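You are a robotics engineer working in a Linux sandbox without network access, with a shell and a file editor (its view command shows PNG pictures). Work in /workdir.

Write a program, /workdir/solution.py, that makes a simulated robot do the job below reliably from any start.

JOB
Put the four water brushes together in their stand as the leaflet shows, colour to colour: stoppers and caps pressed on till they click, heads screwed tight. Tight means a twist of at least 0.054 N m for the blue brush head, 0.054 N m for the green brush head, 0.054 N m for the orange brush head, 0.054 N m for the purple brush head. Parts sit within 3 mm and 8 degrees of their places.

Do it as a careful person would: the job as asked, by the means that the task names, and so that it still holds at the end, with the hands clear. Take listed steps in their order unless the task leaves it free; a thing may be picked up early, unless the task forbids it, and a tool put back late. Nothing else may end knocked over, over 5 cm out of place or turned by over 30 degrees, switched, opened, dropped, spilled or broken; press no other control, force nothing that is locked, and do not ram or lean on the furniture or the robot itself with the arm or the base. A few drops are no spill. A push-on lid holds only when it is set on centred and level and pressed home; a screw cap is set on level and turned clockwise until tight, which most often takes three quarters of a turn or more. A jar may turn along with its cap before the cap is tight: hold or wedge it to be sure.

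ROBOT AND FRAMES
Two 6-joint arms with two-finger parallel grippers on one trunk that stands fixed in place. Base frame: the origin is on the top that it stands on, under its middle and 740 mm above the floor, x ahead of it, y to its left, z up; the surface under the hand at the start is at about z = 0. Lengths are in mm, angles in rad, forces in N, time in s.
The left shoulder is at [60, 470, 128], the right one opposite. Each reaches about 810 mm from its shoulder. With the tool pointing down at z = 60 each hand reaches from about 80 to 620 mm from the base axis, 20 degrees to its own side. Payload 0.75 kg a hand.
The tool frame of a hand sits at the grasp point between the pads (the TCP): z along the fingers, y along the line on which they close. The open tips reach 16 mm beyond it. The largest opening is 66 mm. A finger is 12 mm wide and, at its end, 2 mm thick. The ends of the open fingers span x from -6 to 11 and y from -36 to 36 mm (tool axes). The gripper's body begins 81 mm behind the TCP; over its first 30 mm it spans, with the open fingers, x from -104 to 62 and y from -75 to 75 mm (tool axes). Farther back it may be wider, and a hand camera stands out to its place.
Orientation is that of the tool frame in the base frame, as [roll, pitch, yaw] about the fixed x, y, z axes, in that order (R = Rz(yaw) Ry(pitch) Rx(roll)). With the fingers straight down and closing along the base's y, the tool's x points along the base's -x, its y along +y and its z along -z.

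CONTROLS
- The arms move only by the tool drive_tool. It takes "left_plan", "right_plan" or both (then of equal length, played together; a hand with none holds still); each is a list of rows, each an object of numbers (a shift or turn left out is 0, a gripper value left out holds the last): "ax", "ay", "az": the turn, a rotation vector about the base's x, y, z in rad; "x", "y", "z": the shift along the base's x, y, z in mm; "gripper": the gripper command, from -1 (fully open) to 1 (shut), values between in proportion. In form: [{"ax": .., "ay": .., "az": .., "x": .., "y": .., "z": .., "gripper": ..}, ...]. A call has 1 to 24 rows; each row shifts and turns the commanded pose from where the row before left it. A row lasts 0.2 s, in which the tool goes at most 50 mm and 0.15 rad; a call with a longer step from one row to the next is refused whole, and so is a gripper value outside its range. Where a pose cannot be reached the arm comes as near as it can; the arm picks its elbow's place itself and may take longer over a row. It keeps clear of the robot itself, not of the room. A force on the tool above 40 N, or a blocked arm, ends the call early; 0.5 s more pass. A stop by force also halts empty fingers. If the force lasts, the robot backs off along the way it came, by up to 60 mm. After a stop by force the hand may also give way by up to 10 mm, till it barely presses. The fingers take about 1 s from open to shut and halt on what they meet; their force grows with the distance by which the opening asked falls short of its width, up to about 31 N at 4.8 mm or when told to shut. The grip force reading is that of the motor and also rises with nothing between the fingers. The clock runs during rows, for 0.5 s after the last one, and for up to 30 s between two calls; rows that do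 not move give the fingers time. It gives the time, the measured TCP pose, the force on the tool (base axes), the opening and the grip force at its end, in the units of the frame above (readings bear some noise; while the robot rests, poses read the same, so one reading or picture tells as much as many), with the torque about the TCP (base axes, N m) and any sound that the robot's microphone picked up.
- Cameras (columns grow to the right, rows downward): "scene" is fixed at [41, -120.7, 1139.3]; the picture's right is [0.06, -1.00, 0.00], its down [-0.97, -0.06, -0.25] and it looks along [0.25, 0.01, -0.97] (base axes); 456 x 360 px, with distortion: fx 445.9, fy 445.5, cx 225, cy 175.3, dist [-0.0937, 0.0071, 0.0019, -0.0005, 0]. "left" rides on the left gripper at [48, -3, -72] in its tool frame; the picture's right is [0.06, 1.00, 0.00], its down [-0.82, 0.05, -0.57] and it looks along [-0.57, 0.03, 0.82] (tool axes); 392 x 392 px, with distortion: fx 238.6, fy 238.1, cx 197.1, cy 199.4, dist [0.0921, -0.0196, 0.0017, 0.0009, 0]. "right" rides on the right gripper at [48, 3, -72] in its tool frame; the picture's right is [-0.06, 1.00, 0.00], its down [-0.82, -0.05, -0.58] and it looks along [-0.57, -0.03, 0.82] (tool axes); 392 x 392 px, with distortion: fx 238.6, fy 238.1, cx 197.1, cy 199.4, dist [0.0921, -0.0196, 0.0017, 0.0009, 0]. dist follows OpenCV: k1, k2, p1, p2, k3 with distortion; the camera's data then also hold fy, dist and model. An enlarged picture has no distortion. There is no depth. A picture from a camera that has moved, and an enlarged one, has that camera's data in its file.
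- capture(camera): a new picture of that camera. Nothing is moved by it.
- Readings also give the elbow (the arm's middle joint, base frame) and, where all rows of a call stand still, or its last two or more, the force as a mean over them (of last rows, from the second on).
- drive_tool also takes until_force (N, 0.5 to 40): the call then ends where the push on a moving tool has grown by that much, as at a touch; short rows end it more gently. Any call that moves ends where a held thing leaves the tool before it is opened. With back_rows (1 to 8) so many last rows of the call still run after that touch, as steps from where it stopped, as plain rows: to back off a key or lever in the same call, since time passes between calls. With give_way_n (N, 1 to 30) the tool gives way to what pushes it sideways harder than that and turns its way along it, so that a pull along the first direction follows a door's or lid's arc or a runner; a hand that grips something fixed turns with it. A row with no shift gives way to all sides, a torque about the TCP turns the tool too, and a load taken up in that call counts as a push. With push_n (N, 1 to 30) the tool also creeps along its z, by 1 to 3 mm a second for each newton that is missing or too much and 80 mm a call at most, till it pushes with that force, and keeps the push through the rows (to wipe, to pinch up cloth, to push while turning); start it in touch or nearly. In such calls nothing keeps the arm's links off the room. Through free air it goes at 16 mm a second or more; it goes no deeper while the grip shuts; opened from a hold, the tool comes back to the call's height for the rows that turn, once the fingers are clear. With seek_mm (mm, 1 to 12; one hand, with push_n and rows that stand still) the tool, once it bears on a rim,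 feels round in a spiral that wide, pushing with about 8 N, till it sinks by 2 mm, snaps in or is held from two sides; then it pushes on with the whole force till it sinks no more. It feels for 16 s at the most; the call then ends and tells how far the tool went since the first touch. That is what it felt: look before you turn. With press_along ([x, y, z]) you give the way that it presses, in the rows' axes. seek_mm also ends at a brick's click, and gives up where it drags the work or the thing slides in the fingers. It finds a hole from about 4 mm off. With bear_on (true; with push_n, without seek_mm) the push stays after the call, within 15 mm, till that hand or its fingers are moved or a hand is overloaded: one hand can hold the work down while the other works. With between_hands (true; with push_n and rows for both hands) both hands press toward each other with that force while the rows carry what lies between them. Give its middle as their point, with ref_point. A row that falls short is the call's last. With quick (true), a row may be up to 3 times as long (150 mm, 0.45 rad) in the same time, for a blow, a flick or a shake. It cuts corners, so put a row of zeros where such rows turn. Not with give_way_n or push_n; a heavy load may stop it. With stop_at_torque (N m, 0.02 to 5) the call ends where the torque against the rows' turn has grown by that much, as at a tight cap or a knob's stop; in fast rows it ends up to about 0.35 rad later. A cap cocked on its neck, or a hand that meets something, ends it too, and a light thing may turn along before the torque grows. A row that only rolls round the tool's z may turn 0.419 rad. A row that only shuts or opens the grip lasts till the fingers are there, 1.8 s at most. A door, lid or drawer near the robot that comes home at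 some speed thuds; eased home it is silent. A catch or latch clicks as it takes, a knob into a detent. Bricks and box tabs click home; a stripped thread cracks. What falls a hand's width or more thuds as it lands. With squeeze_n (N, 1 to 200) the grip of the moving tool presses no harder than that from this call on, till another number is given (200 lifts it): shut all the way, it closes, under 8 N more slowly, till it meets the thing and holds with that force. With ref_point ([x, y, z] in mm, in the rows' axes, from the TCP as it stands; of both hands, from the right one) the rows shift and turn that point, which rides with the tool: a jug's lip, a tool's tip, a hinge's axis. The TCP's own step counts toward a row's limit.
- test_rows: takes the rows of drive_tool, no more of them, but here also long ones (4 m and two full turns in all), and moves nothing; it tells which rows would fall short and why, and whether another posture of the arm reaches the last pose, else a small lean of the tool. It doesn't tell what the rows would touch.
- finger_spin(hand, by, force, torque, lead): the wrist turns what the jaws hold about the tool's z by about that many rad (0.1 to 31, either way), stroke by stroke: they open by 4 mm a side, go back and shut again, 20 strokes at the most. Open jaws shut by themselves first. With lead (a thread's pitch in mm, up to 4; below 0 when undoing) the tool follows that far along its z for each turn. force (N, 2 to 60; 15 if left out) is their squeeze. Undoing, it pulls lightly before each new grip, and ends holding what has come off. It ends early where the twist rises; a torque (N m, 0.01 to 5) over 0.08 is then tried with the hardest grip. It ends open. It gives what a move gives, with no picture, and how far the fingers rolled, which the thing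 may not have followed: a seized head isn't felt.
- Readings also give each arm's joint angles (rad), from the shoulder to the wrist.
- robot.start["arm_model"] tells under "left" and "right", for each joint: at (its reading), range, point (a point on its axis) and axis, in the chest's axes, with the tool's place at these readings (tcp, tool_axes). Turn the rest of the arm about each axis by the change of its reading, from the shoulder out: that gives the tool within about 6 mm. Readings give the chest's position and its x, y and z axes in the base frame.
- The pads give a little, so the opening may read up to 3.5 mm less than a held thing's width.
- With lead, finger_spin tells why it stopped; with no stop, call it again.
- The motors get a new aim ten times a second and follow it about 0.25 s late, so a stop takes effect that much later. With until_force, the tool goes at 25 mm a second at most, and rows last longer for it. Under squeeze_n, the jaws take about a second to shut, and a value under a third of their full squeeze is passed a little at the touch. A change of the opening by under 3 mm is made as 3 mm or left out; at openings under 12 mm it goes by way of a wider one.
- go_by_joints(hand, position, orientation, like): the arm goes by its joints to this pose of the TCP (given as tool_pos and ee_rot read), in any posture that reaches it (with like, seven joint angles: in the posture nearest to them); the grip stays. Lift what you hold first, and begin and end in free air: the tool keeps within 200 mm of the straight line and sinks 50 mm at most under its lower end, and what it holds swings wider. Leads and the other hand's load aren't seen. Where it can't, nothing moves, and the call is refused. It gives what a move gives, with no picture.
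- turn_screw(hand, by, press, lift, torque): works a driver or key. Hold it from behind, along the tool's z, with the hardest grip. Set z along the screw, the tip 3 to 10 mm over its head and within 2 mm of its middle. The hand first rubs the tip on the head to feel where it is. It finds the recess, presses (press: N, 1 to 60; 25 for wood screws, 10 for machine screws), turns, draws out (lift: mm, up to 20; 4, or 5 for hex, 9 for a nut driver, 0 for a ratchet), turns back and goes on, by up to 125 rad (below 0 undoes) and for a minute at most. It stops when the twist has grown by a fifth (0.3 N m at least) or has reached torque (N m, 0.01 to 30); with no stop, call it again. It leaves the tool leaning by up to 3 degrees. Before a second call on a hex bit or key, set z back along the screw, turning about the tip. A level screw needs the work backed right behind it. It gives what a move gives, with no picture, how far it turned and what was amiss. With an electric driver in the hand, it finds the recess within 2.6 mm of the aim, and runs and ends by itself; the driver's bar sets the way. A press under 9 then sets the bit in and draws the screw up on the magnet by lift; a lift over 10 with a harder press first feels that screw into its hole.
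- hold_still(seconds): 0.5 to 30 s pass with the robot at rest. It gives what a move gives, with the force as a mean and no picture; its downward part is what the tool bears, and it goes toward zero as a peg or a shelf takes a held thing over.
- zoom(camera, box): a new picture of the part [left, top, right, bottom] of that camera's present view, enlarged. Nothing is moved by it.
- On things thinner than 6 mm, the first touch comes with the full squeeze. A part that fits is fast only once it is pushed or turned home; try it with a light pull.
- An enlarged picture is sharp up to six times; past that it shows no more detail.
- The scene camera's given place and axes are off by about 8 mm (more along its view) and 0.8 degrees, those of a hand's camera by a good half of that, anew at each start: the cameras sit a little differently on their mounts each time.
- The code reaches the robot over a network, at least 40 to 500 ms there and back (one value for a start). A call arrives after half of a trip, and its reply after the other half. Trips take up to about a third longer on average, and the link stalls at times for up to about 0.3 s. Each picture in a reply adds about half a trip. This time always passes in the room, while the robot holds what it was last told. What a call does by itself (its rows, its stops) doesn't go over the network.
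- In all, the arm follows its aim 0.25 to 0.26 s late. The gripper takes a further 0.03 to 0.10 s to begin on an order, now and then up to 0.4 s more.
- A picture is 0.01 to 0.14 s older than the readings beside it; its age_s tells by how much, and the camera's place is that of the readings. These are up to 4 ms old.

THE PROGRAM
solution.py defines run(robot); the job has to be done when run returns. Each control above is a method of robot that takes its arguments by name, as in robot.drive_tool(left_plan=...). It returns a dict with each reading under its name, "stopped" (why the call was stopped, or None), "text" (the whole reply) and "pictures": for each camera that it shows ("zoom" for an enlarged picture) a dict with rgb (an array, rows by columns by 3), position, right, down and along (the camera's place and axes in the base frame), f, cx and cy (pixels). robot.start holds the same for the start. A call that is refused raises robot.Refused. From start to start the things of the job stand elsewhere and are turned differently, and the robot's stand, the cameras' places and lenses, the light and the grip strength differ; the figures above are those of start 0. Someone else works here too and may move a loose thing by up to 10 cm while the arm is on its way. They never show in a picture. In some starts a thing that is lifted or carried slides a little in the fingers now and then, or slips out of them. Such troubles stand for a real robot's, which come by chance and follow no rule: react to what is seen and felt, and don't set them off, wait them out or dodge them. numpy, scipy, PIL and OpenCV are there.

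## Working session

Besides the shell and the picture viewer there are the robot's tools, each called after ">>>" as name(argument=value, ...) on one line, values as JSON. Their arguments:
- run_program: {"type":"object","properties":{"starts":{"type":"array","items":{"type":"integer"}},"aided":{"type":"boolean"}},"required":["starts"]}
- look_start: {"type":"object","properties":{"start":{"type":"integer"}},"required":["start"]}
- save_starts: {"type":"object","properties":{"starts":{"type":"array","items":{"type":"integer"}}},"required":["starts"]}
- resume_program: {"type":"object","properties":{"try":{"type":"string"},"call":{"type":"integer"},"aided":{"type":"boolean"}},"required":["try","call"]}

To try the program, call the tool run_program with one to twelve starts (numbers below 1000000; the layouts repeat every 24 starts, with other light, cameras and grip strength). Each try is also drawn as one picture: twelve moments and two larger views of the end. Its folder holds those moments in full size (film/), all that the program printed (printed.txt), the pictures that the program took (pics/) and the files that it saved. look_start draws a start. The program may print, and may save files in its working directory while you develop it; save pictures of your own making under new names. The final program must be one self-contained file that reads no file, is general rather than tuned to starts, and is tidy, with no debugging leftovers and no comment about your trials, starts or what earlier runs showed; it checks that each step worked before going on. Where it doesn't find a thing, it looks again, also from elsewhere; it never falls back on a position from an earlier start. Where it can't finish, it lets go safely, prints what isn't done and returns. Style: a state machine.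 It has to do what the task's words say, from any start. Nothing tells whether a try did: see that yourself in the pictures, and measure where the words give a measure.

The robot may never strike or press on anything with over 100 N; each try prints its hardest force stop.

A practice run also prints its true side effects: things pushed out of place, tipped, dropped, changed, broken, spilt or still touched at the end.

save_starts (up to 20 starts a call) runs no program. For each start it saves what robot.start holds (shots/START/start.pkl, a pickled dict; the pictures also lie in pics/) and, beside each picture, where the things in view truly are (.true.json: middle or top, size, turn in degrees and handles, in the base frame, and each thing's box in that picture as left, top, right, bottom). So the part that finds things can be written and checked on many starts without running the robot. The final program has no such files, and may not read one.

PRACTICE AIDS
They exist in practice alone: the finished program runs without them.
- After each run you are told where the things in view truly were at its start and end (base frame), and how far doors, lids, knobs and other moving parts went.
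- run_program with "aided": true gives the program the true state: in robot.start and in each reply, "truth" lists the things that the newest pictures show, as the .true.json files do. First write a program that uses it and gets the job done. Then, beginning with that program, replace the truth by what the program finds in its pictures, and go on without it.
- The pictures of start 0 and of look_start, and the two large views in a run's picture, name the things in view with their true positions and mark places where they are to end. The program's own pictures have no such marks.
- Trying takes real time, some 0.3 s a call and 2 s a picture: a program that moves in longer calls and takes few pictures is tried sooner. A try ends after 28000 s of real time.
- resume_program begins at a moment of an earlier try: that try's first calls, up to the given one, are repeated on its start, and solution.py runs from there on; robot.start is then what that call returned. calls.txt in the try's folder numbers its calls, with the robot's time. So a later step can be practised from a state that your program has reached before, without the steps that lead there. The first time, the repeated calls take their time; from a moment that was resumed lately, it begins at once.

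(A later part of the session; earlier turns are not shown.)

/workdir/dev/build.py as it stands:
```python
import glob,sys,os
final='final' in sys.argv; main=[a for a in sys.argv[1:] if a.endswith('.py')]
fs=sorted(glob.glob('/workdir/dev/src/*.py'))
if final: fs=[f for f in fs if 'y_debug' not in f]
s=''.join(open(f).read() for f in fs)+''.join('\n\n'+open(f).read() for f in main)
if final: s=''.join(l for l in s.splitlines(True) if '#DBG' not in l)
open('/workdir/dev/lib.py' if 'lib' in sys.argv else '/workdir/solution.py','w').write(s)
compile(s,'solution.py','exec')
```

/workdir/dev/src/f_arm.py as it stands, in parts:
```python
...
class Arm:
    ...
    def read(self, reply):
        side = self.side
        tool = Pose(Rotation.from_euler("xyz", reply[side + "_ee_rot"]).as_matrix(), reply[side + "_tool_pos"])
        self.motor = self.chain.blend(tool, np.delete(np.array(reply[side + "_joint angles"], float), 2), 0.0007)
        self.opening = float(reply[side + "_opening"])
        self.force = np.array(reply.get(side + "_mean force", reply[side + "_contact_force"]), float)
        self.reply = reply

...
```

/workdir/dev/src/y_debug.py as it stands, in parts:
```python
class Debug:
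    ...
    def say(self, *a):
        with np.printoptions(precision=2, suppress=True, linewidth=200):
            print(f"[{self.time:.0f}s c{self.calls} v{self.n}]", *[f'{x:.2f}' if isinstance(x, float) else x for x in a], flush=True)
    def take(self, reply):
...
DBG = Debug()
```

>>> run_program(starts=[0,1], aided=true)

```text
start 0: the program ran to its end; ended at 159 s after 108 calls; force stops 0; side effects: none; picture: runs/009_start0/film.png
truly, at the start (base frame, mm): brush stand middle [312.0, 25.0, 23.0], turned -1.0 degrees; blue brush barrel middle [282.0, 168.0, 8.0], turned -90.0 degrees; green brush barrel middle [208.0, 265.0, 8.0], turned -130.0 degrees; orange brush barrel middle [345.0, 106.0, 8.0], turned -97.0 degrees; purple brush barrel middle [426.0, 211.0, 8.0], turned -68.0 degrees; blue stopper middle [200.0, -68.0, 6.0], turned 142.0 degrees; blue brush head middle [338.0, -76.0, 10.0], turned -114.0 degrees; blue brush cap middle [307.0, -162.0, 9.0], turned 107.0 degrees; green stopper middle [202.0, -127.0, 6.0], turned -152.0 degrees; green brush head middle [448.0, -136.0, 10.0], turned -72.0 degrees; green brush cap middle [288.0, -86.0, 9.0], turned -83.0 degrees; orange stopper middle [437.0, -189.0, 6.0], turned 47.0 degrees; orange brush head middle [397.0, -500.0, 8.0], turned -40.0 degrees; orange brush cap middle [348.0, -195.0, 9.0], turned -43.0 degrees; purple stopper middle [362.0, -472.0, 6.0], turned -12.0 degrees; purple brush head middle [246.0, -458.0, 8.0], turned -108.0 degrees
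truly, at the end (base frame, mm): brush stand middle [312.0, 25.0, 23.0], turned -1.0 degrees; blue brush barrel middle [282.0, 168.0, 8.0], turned -90.0 degrees; green brush barrel middle [208.0, 265.0, 8.0], turned -130.0 degrees; orange brush barrel middle [345.0, 106.0, 8.0], turned -97.0 degrees; purple brush barrel middle [426.0, 211.0, 8.0], turned -68.0 degrees; blue stopper middle [200.0, -68.0, 6.0], turned 142.0 degrees; blue brush head middle [338.0, -76.0, 10.0], turned -114.0 degrees; blue brush cap middle [307.0, -162.0, 9.0], turned 107.0 degrees; green stopper middle [202.0, -127.0, 6.0], turned -152.0 degrees; green brush head middle [448.0, -136.0, 10.0], turned -72.0 degrees; green brush cap middle [288.0, -86.0, 9.0], turned -83.0 degrees; orange stopper middle [437.0, -189.0, 6.0], turned 47.0 degrees; orange brush head middle [397.0, -500.0, 8.0], turned -40.0 degrees; orange brush cap middle [348.0, -195.0, 9.0], turned -43.0 degrees; purple stopper middle [362.0, -472.0, 6.0], turned -12.0 degrees; purple brush head middle [246.0, -458.0, 8.0], turned -108.0 degrees
[6s c5 v1] first (array([306.33,  38.87,  -9.67]), 0.015691103490233095, 1.0, 140)
[11s c8 v2] left 0 75 0 (array([ 7.1, -7.3,  5. , -1.2, -1.2,  0.7]), 1.0, 121)
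[15s c11 v3] left 45 50 0 (array([-0.6, -3.3,  0.7, -1.8,  0.2, -0.4]), 1.0, 104)
[20s c14 v4] left -45 50 0 (array([-0.4, -1.1, -0.6, -1.9,  0.1, -0. ]), 0.97, 141)
[24s c17 v5] left 0 40 0 (array([-0.8, -0.8, -0.1, -1.3,  0.1, -0.2]), 0.95, 131)
[28s c20 v6] left 0 70 90 (array([ 0. , -0.2,  0.7,  0.3, -0.4,  0.1]), 1.0, 124)
[33s c23 v7] left 30 80 180 (array([-0.3, -1. , -0.1, -1.2, -0.2,  0.1]), 1.0, 90)
[38s c26 v8] left -30 70 -90 (array([-0.3,  0.3,  0.2, -0.5,  0.4, -0.2]), 1.0, 103)
[43s c29 v9] left -20 55 150 (array([-0.9, -0.2, -0.5, -1. , -0.2,  0. ]), 0.99, 132)
[49s c33 v10] left 20 35 30 (array([ 0.4, -0.9, -0.6, -1. , -0.2,  0.3]), 0.97, 147)
[49s c33 v10] [1.36 0.98 1.71 5.06 3.7  1.17 0.74 1.26 3.39 3.16] [   -0.       1.85    -5.08    17.95    -6.89   -63.48     0.59     1.      -3.78    -5.61 -1526.04   509.65 -6509.17    -0.83     0.73     3.18]
[80s c55 v17] right 0 75 0 (array([11. ,  1.4,  1.3,  0.8, -2.3,  0.2]), 0.98, 196)
[85s c58 v18] right 45 50 0 (array([-2.1,  2.9, -2.6, -1. ,  0.6,  0.6]), 0.87, 167)
[90s c61 v19] right -45 50 0 (array([-1.3,  0.1,  0.8, -0.8,  0.4, -0.2]), 1.0, 99)
[94s c64 v20] right 0 40 0 (array([-1. , -0.5,  0.3, -0.2,  0.2,  0.1]), 0.89, 156)
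[99s c67 v21] right 0 70 90 (array([-0.8, -0.1, -0.3,  0.2,  0.2,  0.2]), 0.9, 125)
[103s c70 v22] right 30 80 180 (array([-0.5,  0.2,  0.3,  0.2,  0.3,  0.2]), 1.0, 118)
[109s c73 v23] right -30 70 -90 (array([-0.4,  0. ,  0.6, -0.1,  0.5,  0.1]), 1.0, 97)
[114s c76 v24] right -20 55 150 (array([-0.5,  0.8, -0. ,  0.6,  0.3,  0.1]), 0.96, 178)
[120s c80 v25] right 20 35 30 (array([ 0.1, -0.3, -0.2, -0.2, -0.1, -0.1]), 0.88, 159)
[120s c80 v25] [1.35 0.93 1.63 5.17 3.92 1.19 0.72 1.36 3.24 3.31 2.71 1.31 1.65 0.76 1.01 1.41 1.2  1.61 0.75] [ -24.02    6.52   -0.17   42.01   15.75  -22.41   -0.19   -0.07   -6.18   -4.04 2754.79 3874.33   19.18   -0.19    0.98   -0.65]
[158s c108 v34] stand [313.51  29.73   0.  ] -1.27 {'name': 'brush stand', 'centre': [312.0, 25.0, 23.0], 'size': [250.0, 90.0, 46.0], 'yaw': -1.0, 'tilt': 0, 'foot_top_z': [0.0, 46.0]} real 109.41

start 1: the program ran to its end; ended at 142 s after 111 calls; force stops 0; side effects: none; picture: runs/009_start1/film.png
truly, at the start (base frame, mm): brush stand middle [190.0, 49.0, 23.0], turned 173.0 degrees; blue brush barrel middle [378.0, 210.0, 8.0], turned -84.0 degrees; green brush barrel middle [449.0, 340.0, 8.0], turned -95.0 degrees; orange brush barrel middle [422.0, 61.0, 8.0], turned -55.0 degrees; purple brush barrel middle [247.0, 249.0, 8.0], turned -65.0 degrees; blue stopper middle [186.0, -357.0, 6.0], turned 179.0 degrees; blue brush head middle [499.0, -299.0, 10.0], turned 169.0 degrees; blue brush cap middle [251.0, -355.0, 19.0], turned 157.0 degrees; green stopper middle [216.0, -314.0, 6.0], turned 56.0 degrees; green brush head middle [266.0, -218.0, 24.0], turned -9.0 degrees; green brush cap middle [287.0, -94.0, 9.0], turned -168.0 degrees; orange stopper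 middle [116.0, -366.0, 6.0], turned -28.0 degrees; orange brush head middle [189.0, -61.0, 8.0], turned -121.0 degrees; orange brush cap middle [400.0, -422.0, 9.0], turned 32.0 degrees; purple stopper middle [447.0, -92.0, 6.0], turned -107.0 degrees; purple brush head middle [355.0, -231.0, 22.0], turned -179.0 degrees
truly, at the end (base frame, mm): brush stand middle [190.0, 49.0, 23.0], turned 173.0 degrees; blue brush barrel middle [378.0, 210.0, 8.0], turned -84.0 degrees; green brush barrel middle [449.0, 340.0, 8.0], turned -95.0 degrees; orange brush barrel middle [422.0, 61.0, 8.0], turned -55.0 degrees; purple brush barrel middle [247.0, 249.0, 8.0], turned -65.0 degrees; blue stopper middle [186.0, -357.0, 6.0], turned 179.0 degrees; blue brush head middle [499.0, -299.0, 10.0], turned 169.0 degrees; blue brush cap middle [251.0, -355.0, 19.0], turned 157.0 degrees; green stopper middle [216.0, -314.0, 6.0], turned 56.0 degrees; green brush head middle [266.0, -218.0, 24.0], turned -9.0 degrees; green brush cap middle [287.0, -94.0, 9.0], turned -168.0 degrees; orange stopper middle [116.0, -366.0, 6.0], turned -28.0 degrees; orange brush head middle [189.0, -61.0, 8.0], turned -121.0 degrees; orange brush cap middle [400.0, -422.0, 9.0], turned 32.0 degrees; purple stopper middle [447.0, -92.0, 6.0], turned -107.0 degrees; purple brush head middle [355.0, -231.0, 22.0], turned -179.0 degrees
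[7s c5 v1] first (array([190.72,  35.62,  -8.55]), 3.068311603488667, 0.7835051546391752, 152)
[11s c8 v2] left 0 75 0 (array([2.5, 8.6, 2.1, 2.1, 1.2, 0. ]), 1.0, 126)
[15s c11 v3] left 45 50 0 (array([-3.6,  0.6,  2. ,  1.2, -0.3, -0.2]), 1.0, 105)
[19s c14 v4] left -45 50 0 (array([0.3, 0.9, 0.8, 0.5, 0.1, 0.2]), 0.88, 179)
[23s c17 v5] left 0 40 0 (array([ 0. ,  0.8,  0.9,  0.4, -0.2, -0.1]), 0.9, 172)
[26s c20 v6] left 0 70 90 (array([ 0.5,  1.3,  0.3,  0.9, -0.5, -0.3]), 0.98, 157)
[30s c23 v7] left 30 80 180 (array([ 0.3,  0.2,  0.1, -0.4, -0.3, -0.1]), 1.0, 102)
[35s c26 v8] left -30 70 -90 (array([ 0.4,  0.5,  0.1,  0.8,  0. , -0.1]), 0.94, 130)
[39s c29 v9] left -20 55 150 (array([-0.1,  1. ,  0.1,  0.8, -0.1, -0.1]), 0.99, 182)
[45s c33 v10] left 20 35 30 (array([ 0.1,  0.1,  0.1, -0.3, -0.1, -0.1]), 0.87, 180)
[45s c33 v10] [1.   0.74 1.36 1.23 1.21 2.   1.42 1.76 1.96 1.3 ] [    -0.        2.62     -1.26     -0.89     20.      -54.52      0.14     -0.18      0.52      1.24   1487.05   -406.09 -12543.45      2.36      0.16      1.9 ]
[71s c55 v17] right 0 75 0 (array([-1. , -6.4, -0.3, -1.7,  0.3,  3.7]), 0.99, 125)
[75s c58 v18] right 45 50 0 (array([-1.2, -1.1, -1.1, -1.7,  0.6, -0. ]), 0.99, 140)
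[79s c61 v19] right -45 50 0 (array([ 1.2, -0.8,  0.6, -0.5, -0.6, -0. ]), 1.0, 129)
[83s c64 v20] right 0 40 0 (array([ 0.7, -1.4, -0.6, -2. , -0.2,  0.2]), 0.94, 124)
[87s c67 v21] right 0 70 90 (array([-0.4,  1.7, -0.2, -0.3, -0.8,  0.4]), 1.0, 102)
[90s c70 v22] right 30 80 180 (array([-0.1, -0.4,  0.1, -1. , -0.4,  0.2]), 1.0, 100)
[96s c73 v23] right -30 70 -90 (array([-0.3, -0.8, -0.1, -0.6,  0. ,  0. ]), 0.99, 118)
[105s c79 v24] right -20 55 150 (array([-0.7, -0.5,  0.3, -1.2,  0.1,  0. ]), 1.0, 146)
[111s c83 v25] right 20 35 30 (array([ 1. , -2.7, -1.4, -1.1, -1. ,  1.2]), 0.88, 117)
[111s c83 v25] [0.96 0.96 1.25 1.27 1.14 2.22 1.35 1.82 2.22 1.45 0.96 3.68 2.05 5.83 1.36 1.48 0.81 2.81 5.  ] [   -7.04     5.03    -2.08     9.72    18.45    54.29     0.34     0.34    -6.02    -1.25   706.3   3984.17 -2644.67     0.07    -2.57     0.1 ]
[142s c111 v34] stand [187.12  44.69   0.  ] 172.83 {'name': 'brush stand', 'centre': [190.0, 49.0, 23.0], 'size': [250.0, 90.0, 46.0], 'yaw': 173.0, 'tilt': 0, 'foot_top_z': [0.0, 46.0]} real 102.80
```

```bash
cd /workdir; ls runs
```

```text
002_start1
004_start0
005_start0
006_start0
007_start0
008_start0
009_start0
009_start1
```

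```bash
cd /workdir
python3 - <<'E'
f='/workdir/dev/src/y_debug.py'; s=open(f).read()
s=s.replace("for x in a], flush=True)","for x in a], flush=True, file=open('log.txt', 'a'))")
open(f,'w').write(s)
E
python3 dev/build.py dev/m_survey.py
```

```text
(no output)
```

>>> run_program(starts=[2,5,9,13,18,21,22,23], aided=true)

```text
start 2: the program ran to its end; ended at 136 s after 108 calls; force stops 0; side effects: none; picture: runs/010_start2/film.png
truly, at the start (base frame, mm): brush stand middle [259.0, -59.0, 23.0], turned -177.0 degrees; blue brush barrel middle [384.0, 106.0, 8.0], turned -87.0 degrees; green brush barrel middle [236.0, 336.0, 8.0], turned -109.0 degrees; orange brush barrel middle [339.0, 197.0, 8.0], turned -94.0 degrees; purple brush barrel middle [400.0, 280.0, 8.0], turned -123.0 degrees; blue stopper middle [530.0, -312.0, 6.0], turned -60.0 degrees; blue brush head middle [488.0, -358.0, 10.0], turned -73.0 degrees; blue brush cap middle [462.0, -225.0, 9.0], turned -44.0 degrees; green stopper middle [348.0, -431.0, 6.0], turned 119.0 degrees; green brush head middle [239.0, -415.0, 10.0], turned -103.0 degrees; green brush cap middle [436.0, -321.0, 16.0], turned 2.0 degrees; orange brush head middle [256.0, 87.0, 8.0], turned 168.0 degrees; orange brush cap middle [395.0, -269.0, 23.0], turned -111.0 degrees; purple stopper middle [303.0, 120.0, 6.0], turned -53.0 degrees; purple brush head middle [161.0, -144.0, 8.0], turned 98.0 degrees; purple brush cap middle [241.0, -305.0, 9.0], turned -7.0 degrees
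truly, at the end (base frame, mm): brush stand middle [259.0, -59.0, 23.0], turned -177.0 degrees; blue brush barrel middle [384.0, 106.0, 8.0], turned -87.0 degrees; green brush barrel middle [236.0, 336.0, 8.0], turned -109.0 degrees; orange brush barrel middle [339.0, 197.0, 8.0], turned -94.0 degrees; purple brush barrel middle [400.0, 280.0, 8.0], turned -123.0 degrees; blue stopper middle [530.0, -312.0, 6.0], turned -60.0 degrees; blue brush head middle [488.0, -358.0, 10.0], turned -73.0 degrees; blue brush cap middle [462.0, -225.0, 9.0], turned -44.0 degrees; green stopper middle [348.0, -431.0, 6.0], turned 119.0 degrees; green brush head middle [239.0, -415.0, 10.0], turned -103.0 degrees; green brush cap middle [436.0, -321.0, 16.0], turned 2.0 degrees; orange brush head middle [256.0, 87.0, 8.0], turned 168.0 degrees; orange brush cap middle [395.0, -269.0, 23.0], turned -111.0 degrees; purple stopper middle [303.0, 120.0, 6.0], turned -53.0 degrees; purple brush head middle [161.0, -144.0, 8.0], turned 98.0 degrees; purple brush cap middle [241.0, -305.0, 9.0], turned -7.0 degrees

start 5: the program ran to its end; ended at 125 s after 101 calls; force stops 0; side effects: none; picture: runs/010_start5/film.png
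truly, at the start (base frame, mm): brush stand middle [352.0, -87.0, 23.0], turned -177.0 degrees; blue brush barrel middle [331.0, 217.0, 8.0], turned -91.0 degrees; green brush barrel middle [221.0, 208.0, 8.0], turned -121.0 degrees; orange brush barrel middle [229.0, 82.0, 8.0], turned -87.0 degrees; purple brush barrel middle [313.0, 302.0, 8.0], turned -90.0 degrees; blue stopper middle [521.0, -227.0, 6.0], turned -29.0 degrees; blue brush head middle [219.0, -209.0, 10.0], turned -23.0 degrees; blue brush cap middle [291.0, -230.0, 23.0], turned -160.0 degrees; green stopper middle [223.0, -305.0, 6.0], turned 168.0 degrees; green brush head middle [306.0, -183.0, 24.0], turned -30.0 degrees; green brush cap middle [384.0, 28.0, 9.0], turned -55.0 degrees; orange stopper middle [396.0, -440.0, 6.0], turned 76.0 degrees; orange brush head middle [361.0, -229.0, 23.0], turned 127.0 degrees; orange brush cap middle [414.0, -307.0, 23.0], turned -18.0 degrees; purple stopper middle [415.0, -393.0, 6.0], turned -120.0 degrees; purple brush head middle [269.0, -381.0, 15.0], turned 166.0 degrees
truly, at the end (base frame, mm): brush stand middle [352.0, -87.0, 23.0], turned -177.0 degrees; blue brush barrel middle [331.0, 217.0, 8.0], turned -91.0 degrees; green brush barrel middle [221.0, 208.0, 8.0], turned -121.0 degrees; orange brush barrel middle [229.0, 82.0, 8.0], turned -87.0 degrees; blue brush head middle [219.0, -209.0, 10.0], turned -23.0 degrees; blue brush cap middle [291.0, -230.0, 23.0], turned -160.0 degrees; green brush head middle [306.0, -183.0, 24.0], turned -30.0 degrees; green brush cap middle [384.0, 28.0, 9.0], turned -55.0 degrees; orange stopper middle [396.0, -440.0, 6.0], turned 76.0 degrees; orange brush head middle [361.0, -229.0,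 23.0], turned 127.0 degrees; orange brush cap middle [414.0, -307.0, 23.0], turned -18.0 degrees; purple stopper middle [415.0, -393.0, 6.0], turned -120.0 degrees; purple brush head middle [269.0, -381.0, 15.0], turned 166.0 degrees; purple brush cap middle [189.0, -4.0, 9.0], turned -24.0 degrees; pink eraser middle [310.0, 445.0, 7.0], turned -98.0 degrees; blotting block middle [390.0, 455.0, 10.0], turned -84.0 degrees

start 9: the program ran to its end; ended at 115 s after 108 calls; force stops 0; side effects: none; picture: runs/010_start9/film.png
truly, at the start (base frame, mm): brush stand middle [266.0, 52.0, 23.0], turned 175.0 degrees; blue brush barrel middle [219.0, 200.0, 8.0], turned -83.0 degrees; green brush barrel middle [403.0, 338.0, 8.0], turned -81.0 degrees; orange brush barrel middle [245.0, 145.0, 8.0], turned -84.0 degrees; blue brush head middle [347.0, -94.0, 10.0], turned -76.0 degrees; blue brush cap middle [135.0, -153.0, 9.0], turned -177.0 degrees; green stopper middle [106.0, -18.0, 6.0], turned 24.0 degrees; green brush head middle [293.0, -222.0, 22.0], turned 76.0 degrees; green brush cap middle [411.0, -363.0, 9.0], turned 4.0 degrees; orange stopper middle [249.0, -136.0, 6.0], turned -65.0 degrees; orange brush head middle [155.0, -201.0, 8.0], turned 179.0 degrees; orange brush cap middle [184.0, -367.0, 9.0], turned -21.0 degrees; purple stopper middle [188.0, -50.0, 6.0], turned 82.0 degrees; purple brush head middle [215.0, -108.0, 8.0], turned -82.0 degrees; purple brush cap middle [369.0, -186.0, 23.0], turned 132.0 degrees; leaflet middle [538.0, 20.0, 133.0], turned -93.0 degrees
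truly, at the end (base frame, mm): brush stand middle [266.0, 52.0, 23.0], turned 175.0 degrees; blue brush barrel middle [219.0, 200.0, 8.0], turned -83.0 degrees; green brush barrel middle [403.0, 338.0, 8.0], turned -81.0 degrees; orange brush barrel middle [245.0, 145.0, 8.0], turned -84.0 degrees; blue brush head middle [347.0, -94.0, 10.0], turned -76.0 degrees; blue brush cap middle [135.0, -153.0, 9.0], turned -177.0 degrees; green stopper middle [106.0, -18.0, 6.0], turned 24.0 degrees; green brush head middle [293.0, -222.0, 22.0], turned 76.0 degrees; green brush cap middle [411.0, -363.0, 9.0], turned 4.0 degrees; orange brush head middle [155.0, -201.0, 8.0], turned 179.0 degrees; orange brush cap middle [184.0, -367.0, 9.0], turned -21.0 degrees; purple stopper middle [188.0, -50.0, 6.0], turned 82.0 degrees; purple brush head middle [215.0, -108.0, 8.0], turned -82.0 degrees; purple brush cap middle [369.0, -186.0, 23.0], turned 132.0 degrees; blotting block middle [340.0, 455.0, 10.0], turned -84.0 degrees; pink eraser middle [260.0, 445.0, 7.0], turned -98.0 degrees

start 13: the program ran to its end; ended at 114 s after 108 calls; force stops 0; side effects: none; picture: runs/010_start13/film.png
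truly, at the start (base frame, mm): brush stand middle [347.0, -30.0, 23.0], turned -91.0 degrees; blue brush barrel middle [212.0, 164.0, 8.0], turned -101.0 degrees; green brush barrel middle [462.0, 308.0, 8.0], turned -109.0 degrees; orange brush barrel middle [351.0, 182.0, 8.0], turned -108.0 degrees; blue stopper middle [284.0, -251.0, 14.0], turned -44.0 degrees; blue brush head middle [326.0, -414.0, 10.0], turned -110.0 degrees; blue brush cap middle [245.0, -29.0, 9.0], turned -164.0 degrees; green brush head middle [259.0, -407.0, 10.0], turned 131.0 degrees; green brush cap middle [459.0, 60.0, 9.0], turned -65.0 degrees; orange stopper middle [266.0, -107.0, 6.0], turned -109.0 degrees; orange brush head middle [466.0, 119.0, 8.0], turned -98.0 degrees; orange brush cap middle [455.0, -192.0, 9.0], turned -60.0 degrees; purple brush head middle [183.0, -137.0, 8.0], turned -152.0 degrees; purple brush cap middle [323.0, -229.0, 23.0], turned -12.0 degrees; leaflet middle [619.0, -16.0, 133.0], turned -88.0 degrees; peg board middle [340.0, -275.0, 11.0], turned -90.0 degrees
truly, at the end (base frame, mm): brush stand middle [347.0, -30.0, 23.0], turned -91.0 degrees; blue brush barrel middle [212.0, 164.0, 8.0], turned -101.0 degrees; green brush barrel middle [462.0, 308.0, 8.0], turned -109.0 degrees; orange brush barrel middle [351.0, 182.0, 8.0], turned -108.0 degrees; purple brush barrel middle [238.0, 283.0, 8.0], turned -109.0 degrees; blue stopper middle [284.0, -251.0, 14.0], turned -44.0 degrees; blue brush head middle [326.0, -414.0, 10.0], turned -110.0 degrees; blue brush cap middle [245.0, -29.0, 9.0], turned -164.0 degrees; green brush head middle [259.0, -407.0, 10.0], turned 131.0 degrees; green brush cap middle [459.0, 60.0, 9.0], turned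 -65.0 degrees; orange brush head middle [466.0, 119.0, 8.0], turned -98.0 degrees; orange brush cap middle [455.0, -192.0, 9.0], turned -60.0 degrees; purple brush head middle [183.0, -137.0, 8.0], turned -152.0 degrees; purple brush cap middle [323.0, -229.0, 23.0], turned -12.0 degrees; pink eraser middle [310.0, 445.0, 7.0], turned -98.0 degrees; blotting block middle [390.0, 455.0, 10.0], turned -84.0 degrees

start 18: the program ran to its end; ended at 147 s after 108 calls; force stops 0; side effects: none; picture: runs/010_start18/film.png
truly, at the start (base frame, mm): brush stand middle [308.0, -14.0, 23.0], turned -87.0 degrees; blue brush barrel middle [290.0, 207.0, 8.0], turned -76.0 degrees; green brush barrel middle [434.0, 344.0, 8.0], turned -124.0 degrees; orange brush barrel middle [269.0, 155.0, 8.0], turned -94.0 degrees; purple brush barrel middle [260.0, 273.0, 8.0], turned -115.0 degrees; blue stopper middle [268.0, -469.0, 6.0], turned 43.0 degrees; blue brush head middle [344.0, -474.0, 10.0], turned -167.0 degrees; blue brush cap middle [485.0, -291.0, 9.0], turned -28.0 degrees; green stopper middle [344.0, -402.0, 6.0], turned -124.0 degrees; green brush head middle [235.0, -94.0, 10.0], turned -105.0 degrees; green brush cap middle [358.0, -378.0, 17.0], turned -55.0 degrees; orange stopper middle [403.0, 84.0, 6.0], turned -58.0 degrees; orange brush head middle [230.0, -231.0, 13.0], turned -147.0 degrees; orange brush cap middle [419.0, -120.0, 9.0], turned -75.0 degrees; purple stopper middle [393.0, -427.0, 6.0], turned 128.0 degrees; purple brush head middle [207.0, 16.0, 8.0], turned -83.0 degrees
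truly, at the end (base frame, mm): brush stand middle [308.0, -14.0, 23.0], turned -87.0 degrees; blue brush barrel middle [290.0, 207.0, 8.0], turned -76.0 degrees; green brush barrel middle [434.0, 344.0, 8.0], turned -124.0 degrees; orange brush barrel middle [269.0, 155.0, 8.0], turned -94.0 degrees; purple brush barrel middle [260.0, 273.0, 8.0], turned -115.0 degrees; blue stopper middle [268.0, -469.0, 6.0], turned 43.0 degrees; blue brush head middle [344.0, -474.0, 10.0], turned -167.0 degrees; blue brush cap middle [485.0, -291.0, 9.0], turned -28.0 degrees; green stopper middle [344.0, -402.0, 6.0], turned -124.0 degrees; green brush head middle [235.0, -94.0, 10.0], turned -105.0 degrees; green brush cap middle [358.0, -378.0, 17.0], turned -55.0 degrees; orange stopper middle [403.0, 84.0, 6.0], turned -58.0 degrees; orange brush head middle [230.0, -231.0, 13.0], turned -147.0 degrees; orange brush cap middle [419.0, -120.0, 9.0], turned -75.0 degrees; purple stopper middle [393.0, -427.0, 6.0], turned 128.0 degrees; purple brush cap middle [230.0, -415.0, 9.0], turned 166.0 degrees

start 21: the program ran to its end; ended at 123 s after 108 calls; force stops 0; side effects: none; picture: runs/010_start21/film.png
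truly, at the start (base frame, mm): brush stand middle [317.0, 24.0, 23.0], turned -26.0 degrees; blue brush barrel middle [307.0, 204.0, 8.0], turned -87.0 degrees; green brush barrel middle [408.0, 312.0, 8.0], turned -72.0 degrees; orange brush barrel middle [242.0, 156.0, 8.0], turned -95.0 degrees; purple brush barrel middle [378.0, 158.0, 8.0], turned -84.0 degrees; blue brush head middle [389.0, -250.0, 24.0], turned 146.0 degrees; blue brush cap middle [351.0, -151.0, 16.0], turned 149.0 degrees; green stopper middle [328.0, -438.0, 6.0], turned -35.0 degrees; green brush head middle [248.0, -183.0, 10.0], turned -131.0 degrees; green brush cap middle [406.0, -364.0, 23.0], turned 94.0 degrees; orange brush head middle [379.0, -348.0, 22.0], turned -39.0 degrees; orange brush cap middle [316.0, -236.0, 23.0], turned 62.0 degrees; purple stopper middle [245.0, -147.0, 6.0], turned -79.0 degrees; purple brush head middle [394.0, -450.0, 8.0], turned -102.0 degrees; purple brush cap middle [485.0, -356.0, 9.0], turned -121.0 degrees; peg board middle [353.0, -266.0, 11.0], turned -94.0 degrees
truly, at the end (base frame, mm): brush stand middle [317.0, 24.0, 23.0], turned -26.0 degrees; blue brush barrel middle [307.0, 204.0, 8.0], turned -87.0 degrees; green brush barrel middle [408.0, 312.0, 8.0], turned -72.0 degrees; orange brush barrel middle [242.0, 156.0, 8.0], turned -95.0 degrees; purple brush barrel middle [378.0, 158.0, 8.0], turned -84.0 degrees; blue stopper middle [228.0, -312.0, 6.0], turned -80.0 degrees; blue brush head middle [389.0, -250.0, 24.0], turned 146.0 degrees; blue brush cap middle [351.0, -151.0, 16.0], turned 149.0 degrees; green stopper middle [328.0, -438.0, 6.0], turned -35.0 degrees; green brush head middle [248.0, -183.0, 10.0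], turned -131.0 degrees; green brush cap middle [406.0, -364.0, 23.0], turned 94.0 degrees; orange stopper middle [161.0, -365.0, 6.0], turned -37.0 degrees; orange brush head middle [379.0, -348.0, 22.0], turned -39.0 degrees; orange brush cap middle [316.0, -236.0, 23.0], turned 62.0 degrees; purple stopper middle [245.0, -147.0, 6.0], turned -79.0 degrees; purple brush head middle [394.0, -450.0, 8.0], turned -102.0 degrees

start 22: the program ran to its end; ended at 107 s after 104 calls; force stops 0; side effects: none; picture: runs/010_start22/film.png
truly, at the start (base frame, mm): brush stand middle [355.0, -76.0, 23.0], turned -84.0 degrees; blue brush barrel middle [207.0, 155.0, 8.0], turned -127.0 degrees; green brush barrel middle [271.0, 302.0, 8.0], turned -92.0 degrees; orange brush barrel middle [430.0, 129.0, 8.0], turned -70.0 degrees; purple brush barrel middle [286.0, 241.0, 8.0], turned -108.0 degrees; blue brush head middle [267.0, -298.0, 24.0], turned 110.0 degrees; blue brush cap middle [121.0, -165.0, 9.0], turned -141.0 degrees; green stopper middle [450.0, -296.0, 6.0], turned -145.0 degrees; green brush head middle [209.0, -464.0, 10.0], turned -97.0 degrees; green brush cap middle [373.0, -415.0, 23.0], turned -53.0 degrees; orange stopper middle [469.0, -385.0, 6.0], turned 39.0 degrees; orange brush head middle [118.0, -205.0, 8.0], turned 96.0 degrees; orange brush cap middle [162.0, -178.0, 9.0], turned -157.0 degrees; purple stopper middle [343.0, -496.0, 6.0], turned -76.0 degrees; purple brush head middle [239.0, -52.0, 8.0], turned -126.0 degrees; purple brush cap middle [257.0, -87.0, 9.0], turned -120.0 degrees
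truly, at the end (base frame, mm): brush stand middle [355.0, -76.0, 23.0], turned -84.0 degrees; blue brush barrel middle [207.0, 155.0, 8.0], turned -127.0 degrees; green brush barrel middle [271.0, 302.0, 8.0], turned -92.0 degrees; orange brush barrel middle [430.0, 129.0, 8.0], turned -70.0 degrees; purple brush barrel middle [286.0, 241.0, 8.0], turned -108.0 degrees; blue brush head middle [267.0, -298.0, 24.0], turned 110.0 degrees; blue brush cap middle [121.0, -165.0, 9.0], turned -141.0 degrees; green brush head middle [209.0, -464.0, 10.0], turned -97.0 degrees; green brush cap middle [373.0, -415.0, 23.0], turned -53.0 degrees; orange stopper middle [469.0, -385.0, 6.0], turned 39.0 degrees; orange brush head middle [118.0, -205.0, 8.0], turned 96.0 degrees; orange brush cap middle [162.0, -178.0, 9.0], turned -157.0 degrees; purple stopper middle [343.0, -496.0, 6.0], turned -76.0 degrees; purple brush head middle [239.0, -52.0, 8.0], turned -126.0 degrees; purple brush cap middle [257.0, -87.0, 9.0], turned -120.0 degrees; pocket brush middle [317.0, 502.0, 15.0], turned -90.0 degrees

start 23: the program ran to its end; ended at 128 s after 110 calls; force stops 0; side effects: none; picture: runs/010_start23/film.png
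truly, at the start (base frame, mm): brush stand middle [165.0, -15.0, 23.0], turned 92.0 degrees; blue brush barrel middle [399.0, 98.0, 8.0], turned -95.0 degrees; green brush barrel middle [453.0, 312.0, 8.0], turned -105.0 degrees; orange brush barrel middle [382.0, 158.0, 8.0], turned -76.0 degrees; purple brush barrel middle [226.0, 215.0, 8.0], turned -131.0 degrees; blue stopper middle [227.0, -425.0, 6.0], turned 151.0 degrees; blue brush head middle [384.0, -356.0, 24.0], turned -7.0 degrees; blue brush cap middle [299.0, -314.0, 23.0], turned 77.0 degrees; green stopper middle [376.0, -101.0, 6.0], turned -149.0 degrees; green brush head middle [218.0, -370.0, 10.0], turned -103.0 degrees; green brush cap middle [218.0, -196.0, 9.0], turned -29.0 degrees; orange stopper middle [160.0, -201.0, 6.0], turned -168.0 degrees; orange brush head middle [404.0, -25.0, 8.0], turned 55.0 degrees; orange brush cap middle [428.0, -105.0, 9.0], turned 174.0 degrees; purple stopper middle [442.0, -411.0, 6.0], turned -6.0 degrees; purple brush head middle [301.0, 13.0, 8.0], turned -12.0 degrees
truly, at the end (base frame, mm): brush stand middle [165.0, -15.0, 23.0], turned 92.0 degrees; blue brush barrel middle [399.0, 98.0, 8.0], turned -95.0 degrees; green brush barrel middle [453.0, 312.0, 8.0], turned -105.0 degrees; orange brush barrel middle [382.0, 158.0, 8.0], turned -76.0 degrees; purple brush barrel middle [226.0, 215.0, 8.0], turned -131.0 degrees; blue stopper middle [227.0, -425.0, 6.0], turned 151.0 degrees; blue brush head middle [384.0, -356.0, 24.0], turned -7.0 degrees; blue brush cap middle [299.0, -314.0, 23.0], turned 77.0 degrees; green stopper middle [376.0, -101.0, 6.0], turned -149.0 degrees; green brush head middle [218.0, -370.0, 10.0], turned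 -103.0 degrees; green brush cap middle [218.0, -196.0, 9.0], turned -29.0 degrees; orange stopper middle [160.0, -201.0, 6.0], turned -168.0 degrees; orange brush head middle [404.0, -25.0, 8.0], turned 55.0 degrees; orange brush cap middle [428.0, -105.0, 9.0], turned 174.0 degrees; purple stopper middle [442.0, -411.0, 6.0], turned -6.0 degrees; purple brush head middle [301.0, 13.0, 8.0], turned -12.0 degrees
```

```bash
cd /workdir; for d in runs/010*; do echo $d; grep -v "array(\[" $d/log.txt | cut -c1-330; done
```

```text
runs/010_start13
[38s c33 v10] [1.39 0.87 0.93 1.16 0.93 0.67 1.01 0.93 0.81 1.19] [  -0.     -3.2     2.65   34.08  -37.48   37.71    0.19   -0.29    0.3    -1.64 2403.39 5523.6  3767.39    1.35    7.53    3.42]
[88s c80 v25] [1.49 1.04 1.31 1.07 1.18 0.72 1.12 0.98 0.97 1.25 1.25 1.3  0.79 2.47 0.58 0.74 0.89 1.33 1.69] [  -28.52    -8.56     3.72    38.95    26.1     24.65     0.35     0.01     2.73    -1.92 -2383.67 -1393.49 -1962.49    -5.66     1.57     2.45]
[114s c108 v34] stand [352.83 -33.54   0.  ] -92.22 {'name': 'brush stand', 'centre': [347.0, -30.0, 23.0], 'size': [250.0, 90.0, 46.0], 'yaw': -91.0, 'tilt': 0, 'foot_top_z': [0.0, 46.0]} real 99.15
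runs/010_start18
[47s c33 v10] [1.11 0.71 0.46 1.77 1.19 0.66 1.03 0.62 1.19 1.33] [   -0.       4.42    -0.45   -82.52    22.93   -70.8      0.14    -0.38     4.64     3.34 -1734.89 -3635.76 -2170.96    -4.93    -1.84     1.69]
[113s c80 v25] [1.12 0.71 0.52 1.76 1.18 0.66 1.01 0.61 1.18 1.33 1.51 1.82 1.78 1.85 1.43 2.11 1.23 1.98 1.85] [ -11.69   -4.77   -6.53   55.27   29.37  -23.39   -0.12   -0.84    2.05    1.25 2624.99 7035.91 1827.67   -1.06    2.85    0.63]
[147s c108 v34] stand [306.45 -10.22   0.  ] -87.06 {'name': 'brush stand', 'centre': [308.0, -14.0, 23.0], 'size': [250.0, 90.0, 46.0], 'yaw': -87.0, 'tilt': 0, 'foot_top_z': [0.0, 46.0]} real 114.93
runs/010_start2
[44s c33 v10] [1.96 1.68 0.66 1.29 1.44 1.22 1.08 0.9  2.12 1.38] [  -0.     -0.27   -0.47   36.18   12.97   11.43    0.23   -0.11   -1.4    -3.43 4391.76   93.59 1664.62    6.31    5.31    2.5 ]
[105s c80 v25] [2.09 1.9  0.82 1.23 1.24 1.57 1.05 0.93 2.65 1.16 0.55 5.16 1.32 3.54 1.37 0.94 1.48 2.61 1.85] [   23.46     4.52    -3.41   -48.28   -28.7    -13.03    -0.16    -0.46    -0.98     0.88  -814.21 -3433.88   402.46   -10.31    -0.8     -0.93]
[136s c108 v34] stand [261.55 -63.25   0.  ] -176.07 {'name': 'brush stand', 'centre': [259.0, -59.0, 23.0], 'size': [250.0, 90.0, 46.0], 'yaw': -177.0, 'tilt': 0, 'foot_top_z': [0.0, 46.0]} real 110.36
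runs/010_start21
[40s c33 v10] [1.14 0.91 0.72 5.46 2.26 1.22 0.51 1.53 2.24 1.68] [  -0.     -3.15   -3.64   52.42    0.9   -35.96    0.32    1.24   -3.37   -3.43 1656.24 3042.33 1617.36   -1.36   -0.61    0.61]
[95s c80 v25] [1.23 0.9  0.81 5.43 2.13 1.22 0.55 1.53 2.25 1.71 2.13 1.85 1.95 1.73 0.82 1.1  1.14 2.19 2.09] [ -13.94   -7.01    0.72   36.17    6.04   10.72    0.44    0.52    0.4    -5.53   88.87 2859.59  849.      6.61    2.68    2.27]
[123s c108 v34] stand [318.94  27.26   0.  ] -26.60 {'name': 'brush stand', 'centre': [317.0, 24.0, 23.0], 'size': [250.0, 90.0, 46.0], 'yaw': -26.0, 'tilt': 0, 'foot_top_z': [0.0, 46.0]} real 104.00
runs/010_start22
[23s c23 v7] -30 70 no clear way
[30s c29 v9] [0.68 0.45 0.57 1.87 0.95 0.4  0.61 1.1  1.16] [   -0.      -1.52     4.     -17.49   -10.5    -27.43     0.32     0.25     0.55    -0.38 -5670.56  -723.72  3139.83    -1.43     4.61     5.31]
[82s c76 v24] [0.86 0.58 0.44 1.87 1.12 0.38 0.72 1.07 1.27 1.26 0.94 1.23 0.7  0.85 0.51 1.35 0.6  1.  ] [  -3.35   -0.58    1.29   16.58  -20.38   28.38   -0.1     0.25   -1.04    0.2  1031.86 4141.71 4095.4    -3.66    0.22    1.02]
[107s c104 v33] stand [361.17 -73.49   0.  ] -83.74 {'name': 'brush stand', 'centre': [355.0, -76.0, 23.0], 'size': [250.0, 90.0, 46.0], 'yaw': -84.0, 'tilt': 0, 'foot_top_z': [0.0, 46.0]} real 91.48
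runs/010_start23
[42s c34 v10] [1.62 0.72 2.7  1.21 2.01 1.21 0.96 0.73 1.09 2.32] [   -0.      -0.68     0.74    -3.65   -10.33   -37.78    -0.19    -0.31     1.83     2.66 -3259.67   817.99 -3200.89     8.36     0.7      2.5 ]
[100s c82 v25] [2.02 1.46 2.51 1.32 2.35 1.35 0.65 0.9  1.24 2.54 0.81 1.03 1.75 1.65 0.8  0.75 0.96 1.58 1.08] [  -22.13   -16.44     9.39    77.64   -19.65   -19.15     0.59     1.23    -0.      -6.94 -1509.24 -1596.44 -4196.02    -4.33    -3.82    -3.11]
[128s c110 v34] stand [161.52 -13.91   0.  ] 91.82 {'name': 'brush stand', 'centre': [165.0, -15.0, 23.0], 'size': [250.0, 90.0, 46.0], 'yaw': 92.0, 'tilt': 0, 'foot_top_z': [0.0, 46.0]} real 106.28
runs/010_start5
[7s c5 v1] 0 75 no clear way
[26s c20 v6] -30 70 no clear way
[34s c26 v8] [0.85 1.11 0.79 1.36 0.76 0.89 0.53 3.76] [   -0.       5.15    -4.51    12.67    29.92     3.09     0.08    -0.39    -0.5     -1.72  -684.22 -1068.13  8567.67    -4.07    -3.88    -2.74]
[93s c73 v23] [0.89 1.1  0.85 1.28 0.85 0.86 0.53 3.8  0.77 5.46 1.79 3.58 1.33 0.97 1.49 2.02 1.69] [  -24.45    -1.15     2.32    51.45    35.25    43.88     0.24     0.44    -1.62    -3.63 -3760.53 -1633.48  5152.22     2.63    -1.38     1.34]
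[124s c101 v32] stand [346.79 -91.76   0.  ] -177.02 {'name': 'brush stand', 'centre': [352.0, -87.0, 23.0], 'size': [250.0, 90.0, 46.0], 'yaw': -177.0, 'tilt': 0, 'foot_top_z': [0.0, 46.0]} real 101.82
runs/010_start9
[38s c33 v10] [0.8  0.3  1.02 0.76 0.97 1.1  0.58 1.12 1.47 1.01] [   -0.       2.58    -6.11   -64.04     3.12   -18.67     0.2      0.04     4.86     0.24 -2388.97  1724.29  9083.75    -5.26     1.06     1.87]
[90s c80 v25] [0.88 0.87 0.79 0.67 1.08 1.63 0.8  1.58 2.28 1.39 2.01 3.95 2.63 5.27 1.59 1.81 1.71 3.34 2.51] [   7.43    4.57    1.64  -28.57    6.62  -83.2    -0.16   -0.12   -3.62    5.15 -756.48 1548.31 1949.98   -1.62    1.8    -1.72]
[115s c108 v34] stand [263.37  46.92   0.  ] 175.15 {'name': 'brush stand', 'centre': [266.0, 52.0, 23.0], 'size': [250.0, 90.0, 46.0], 'yaw': 175.0, 'tilt': 0, 'foot_top_z': [0.0, 46.0]} real 100.31
```

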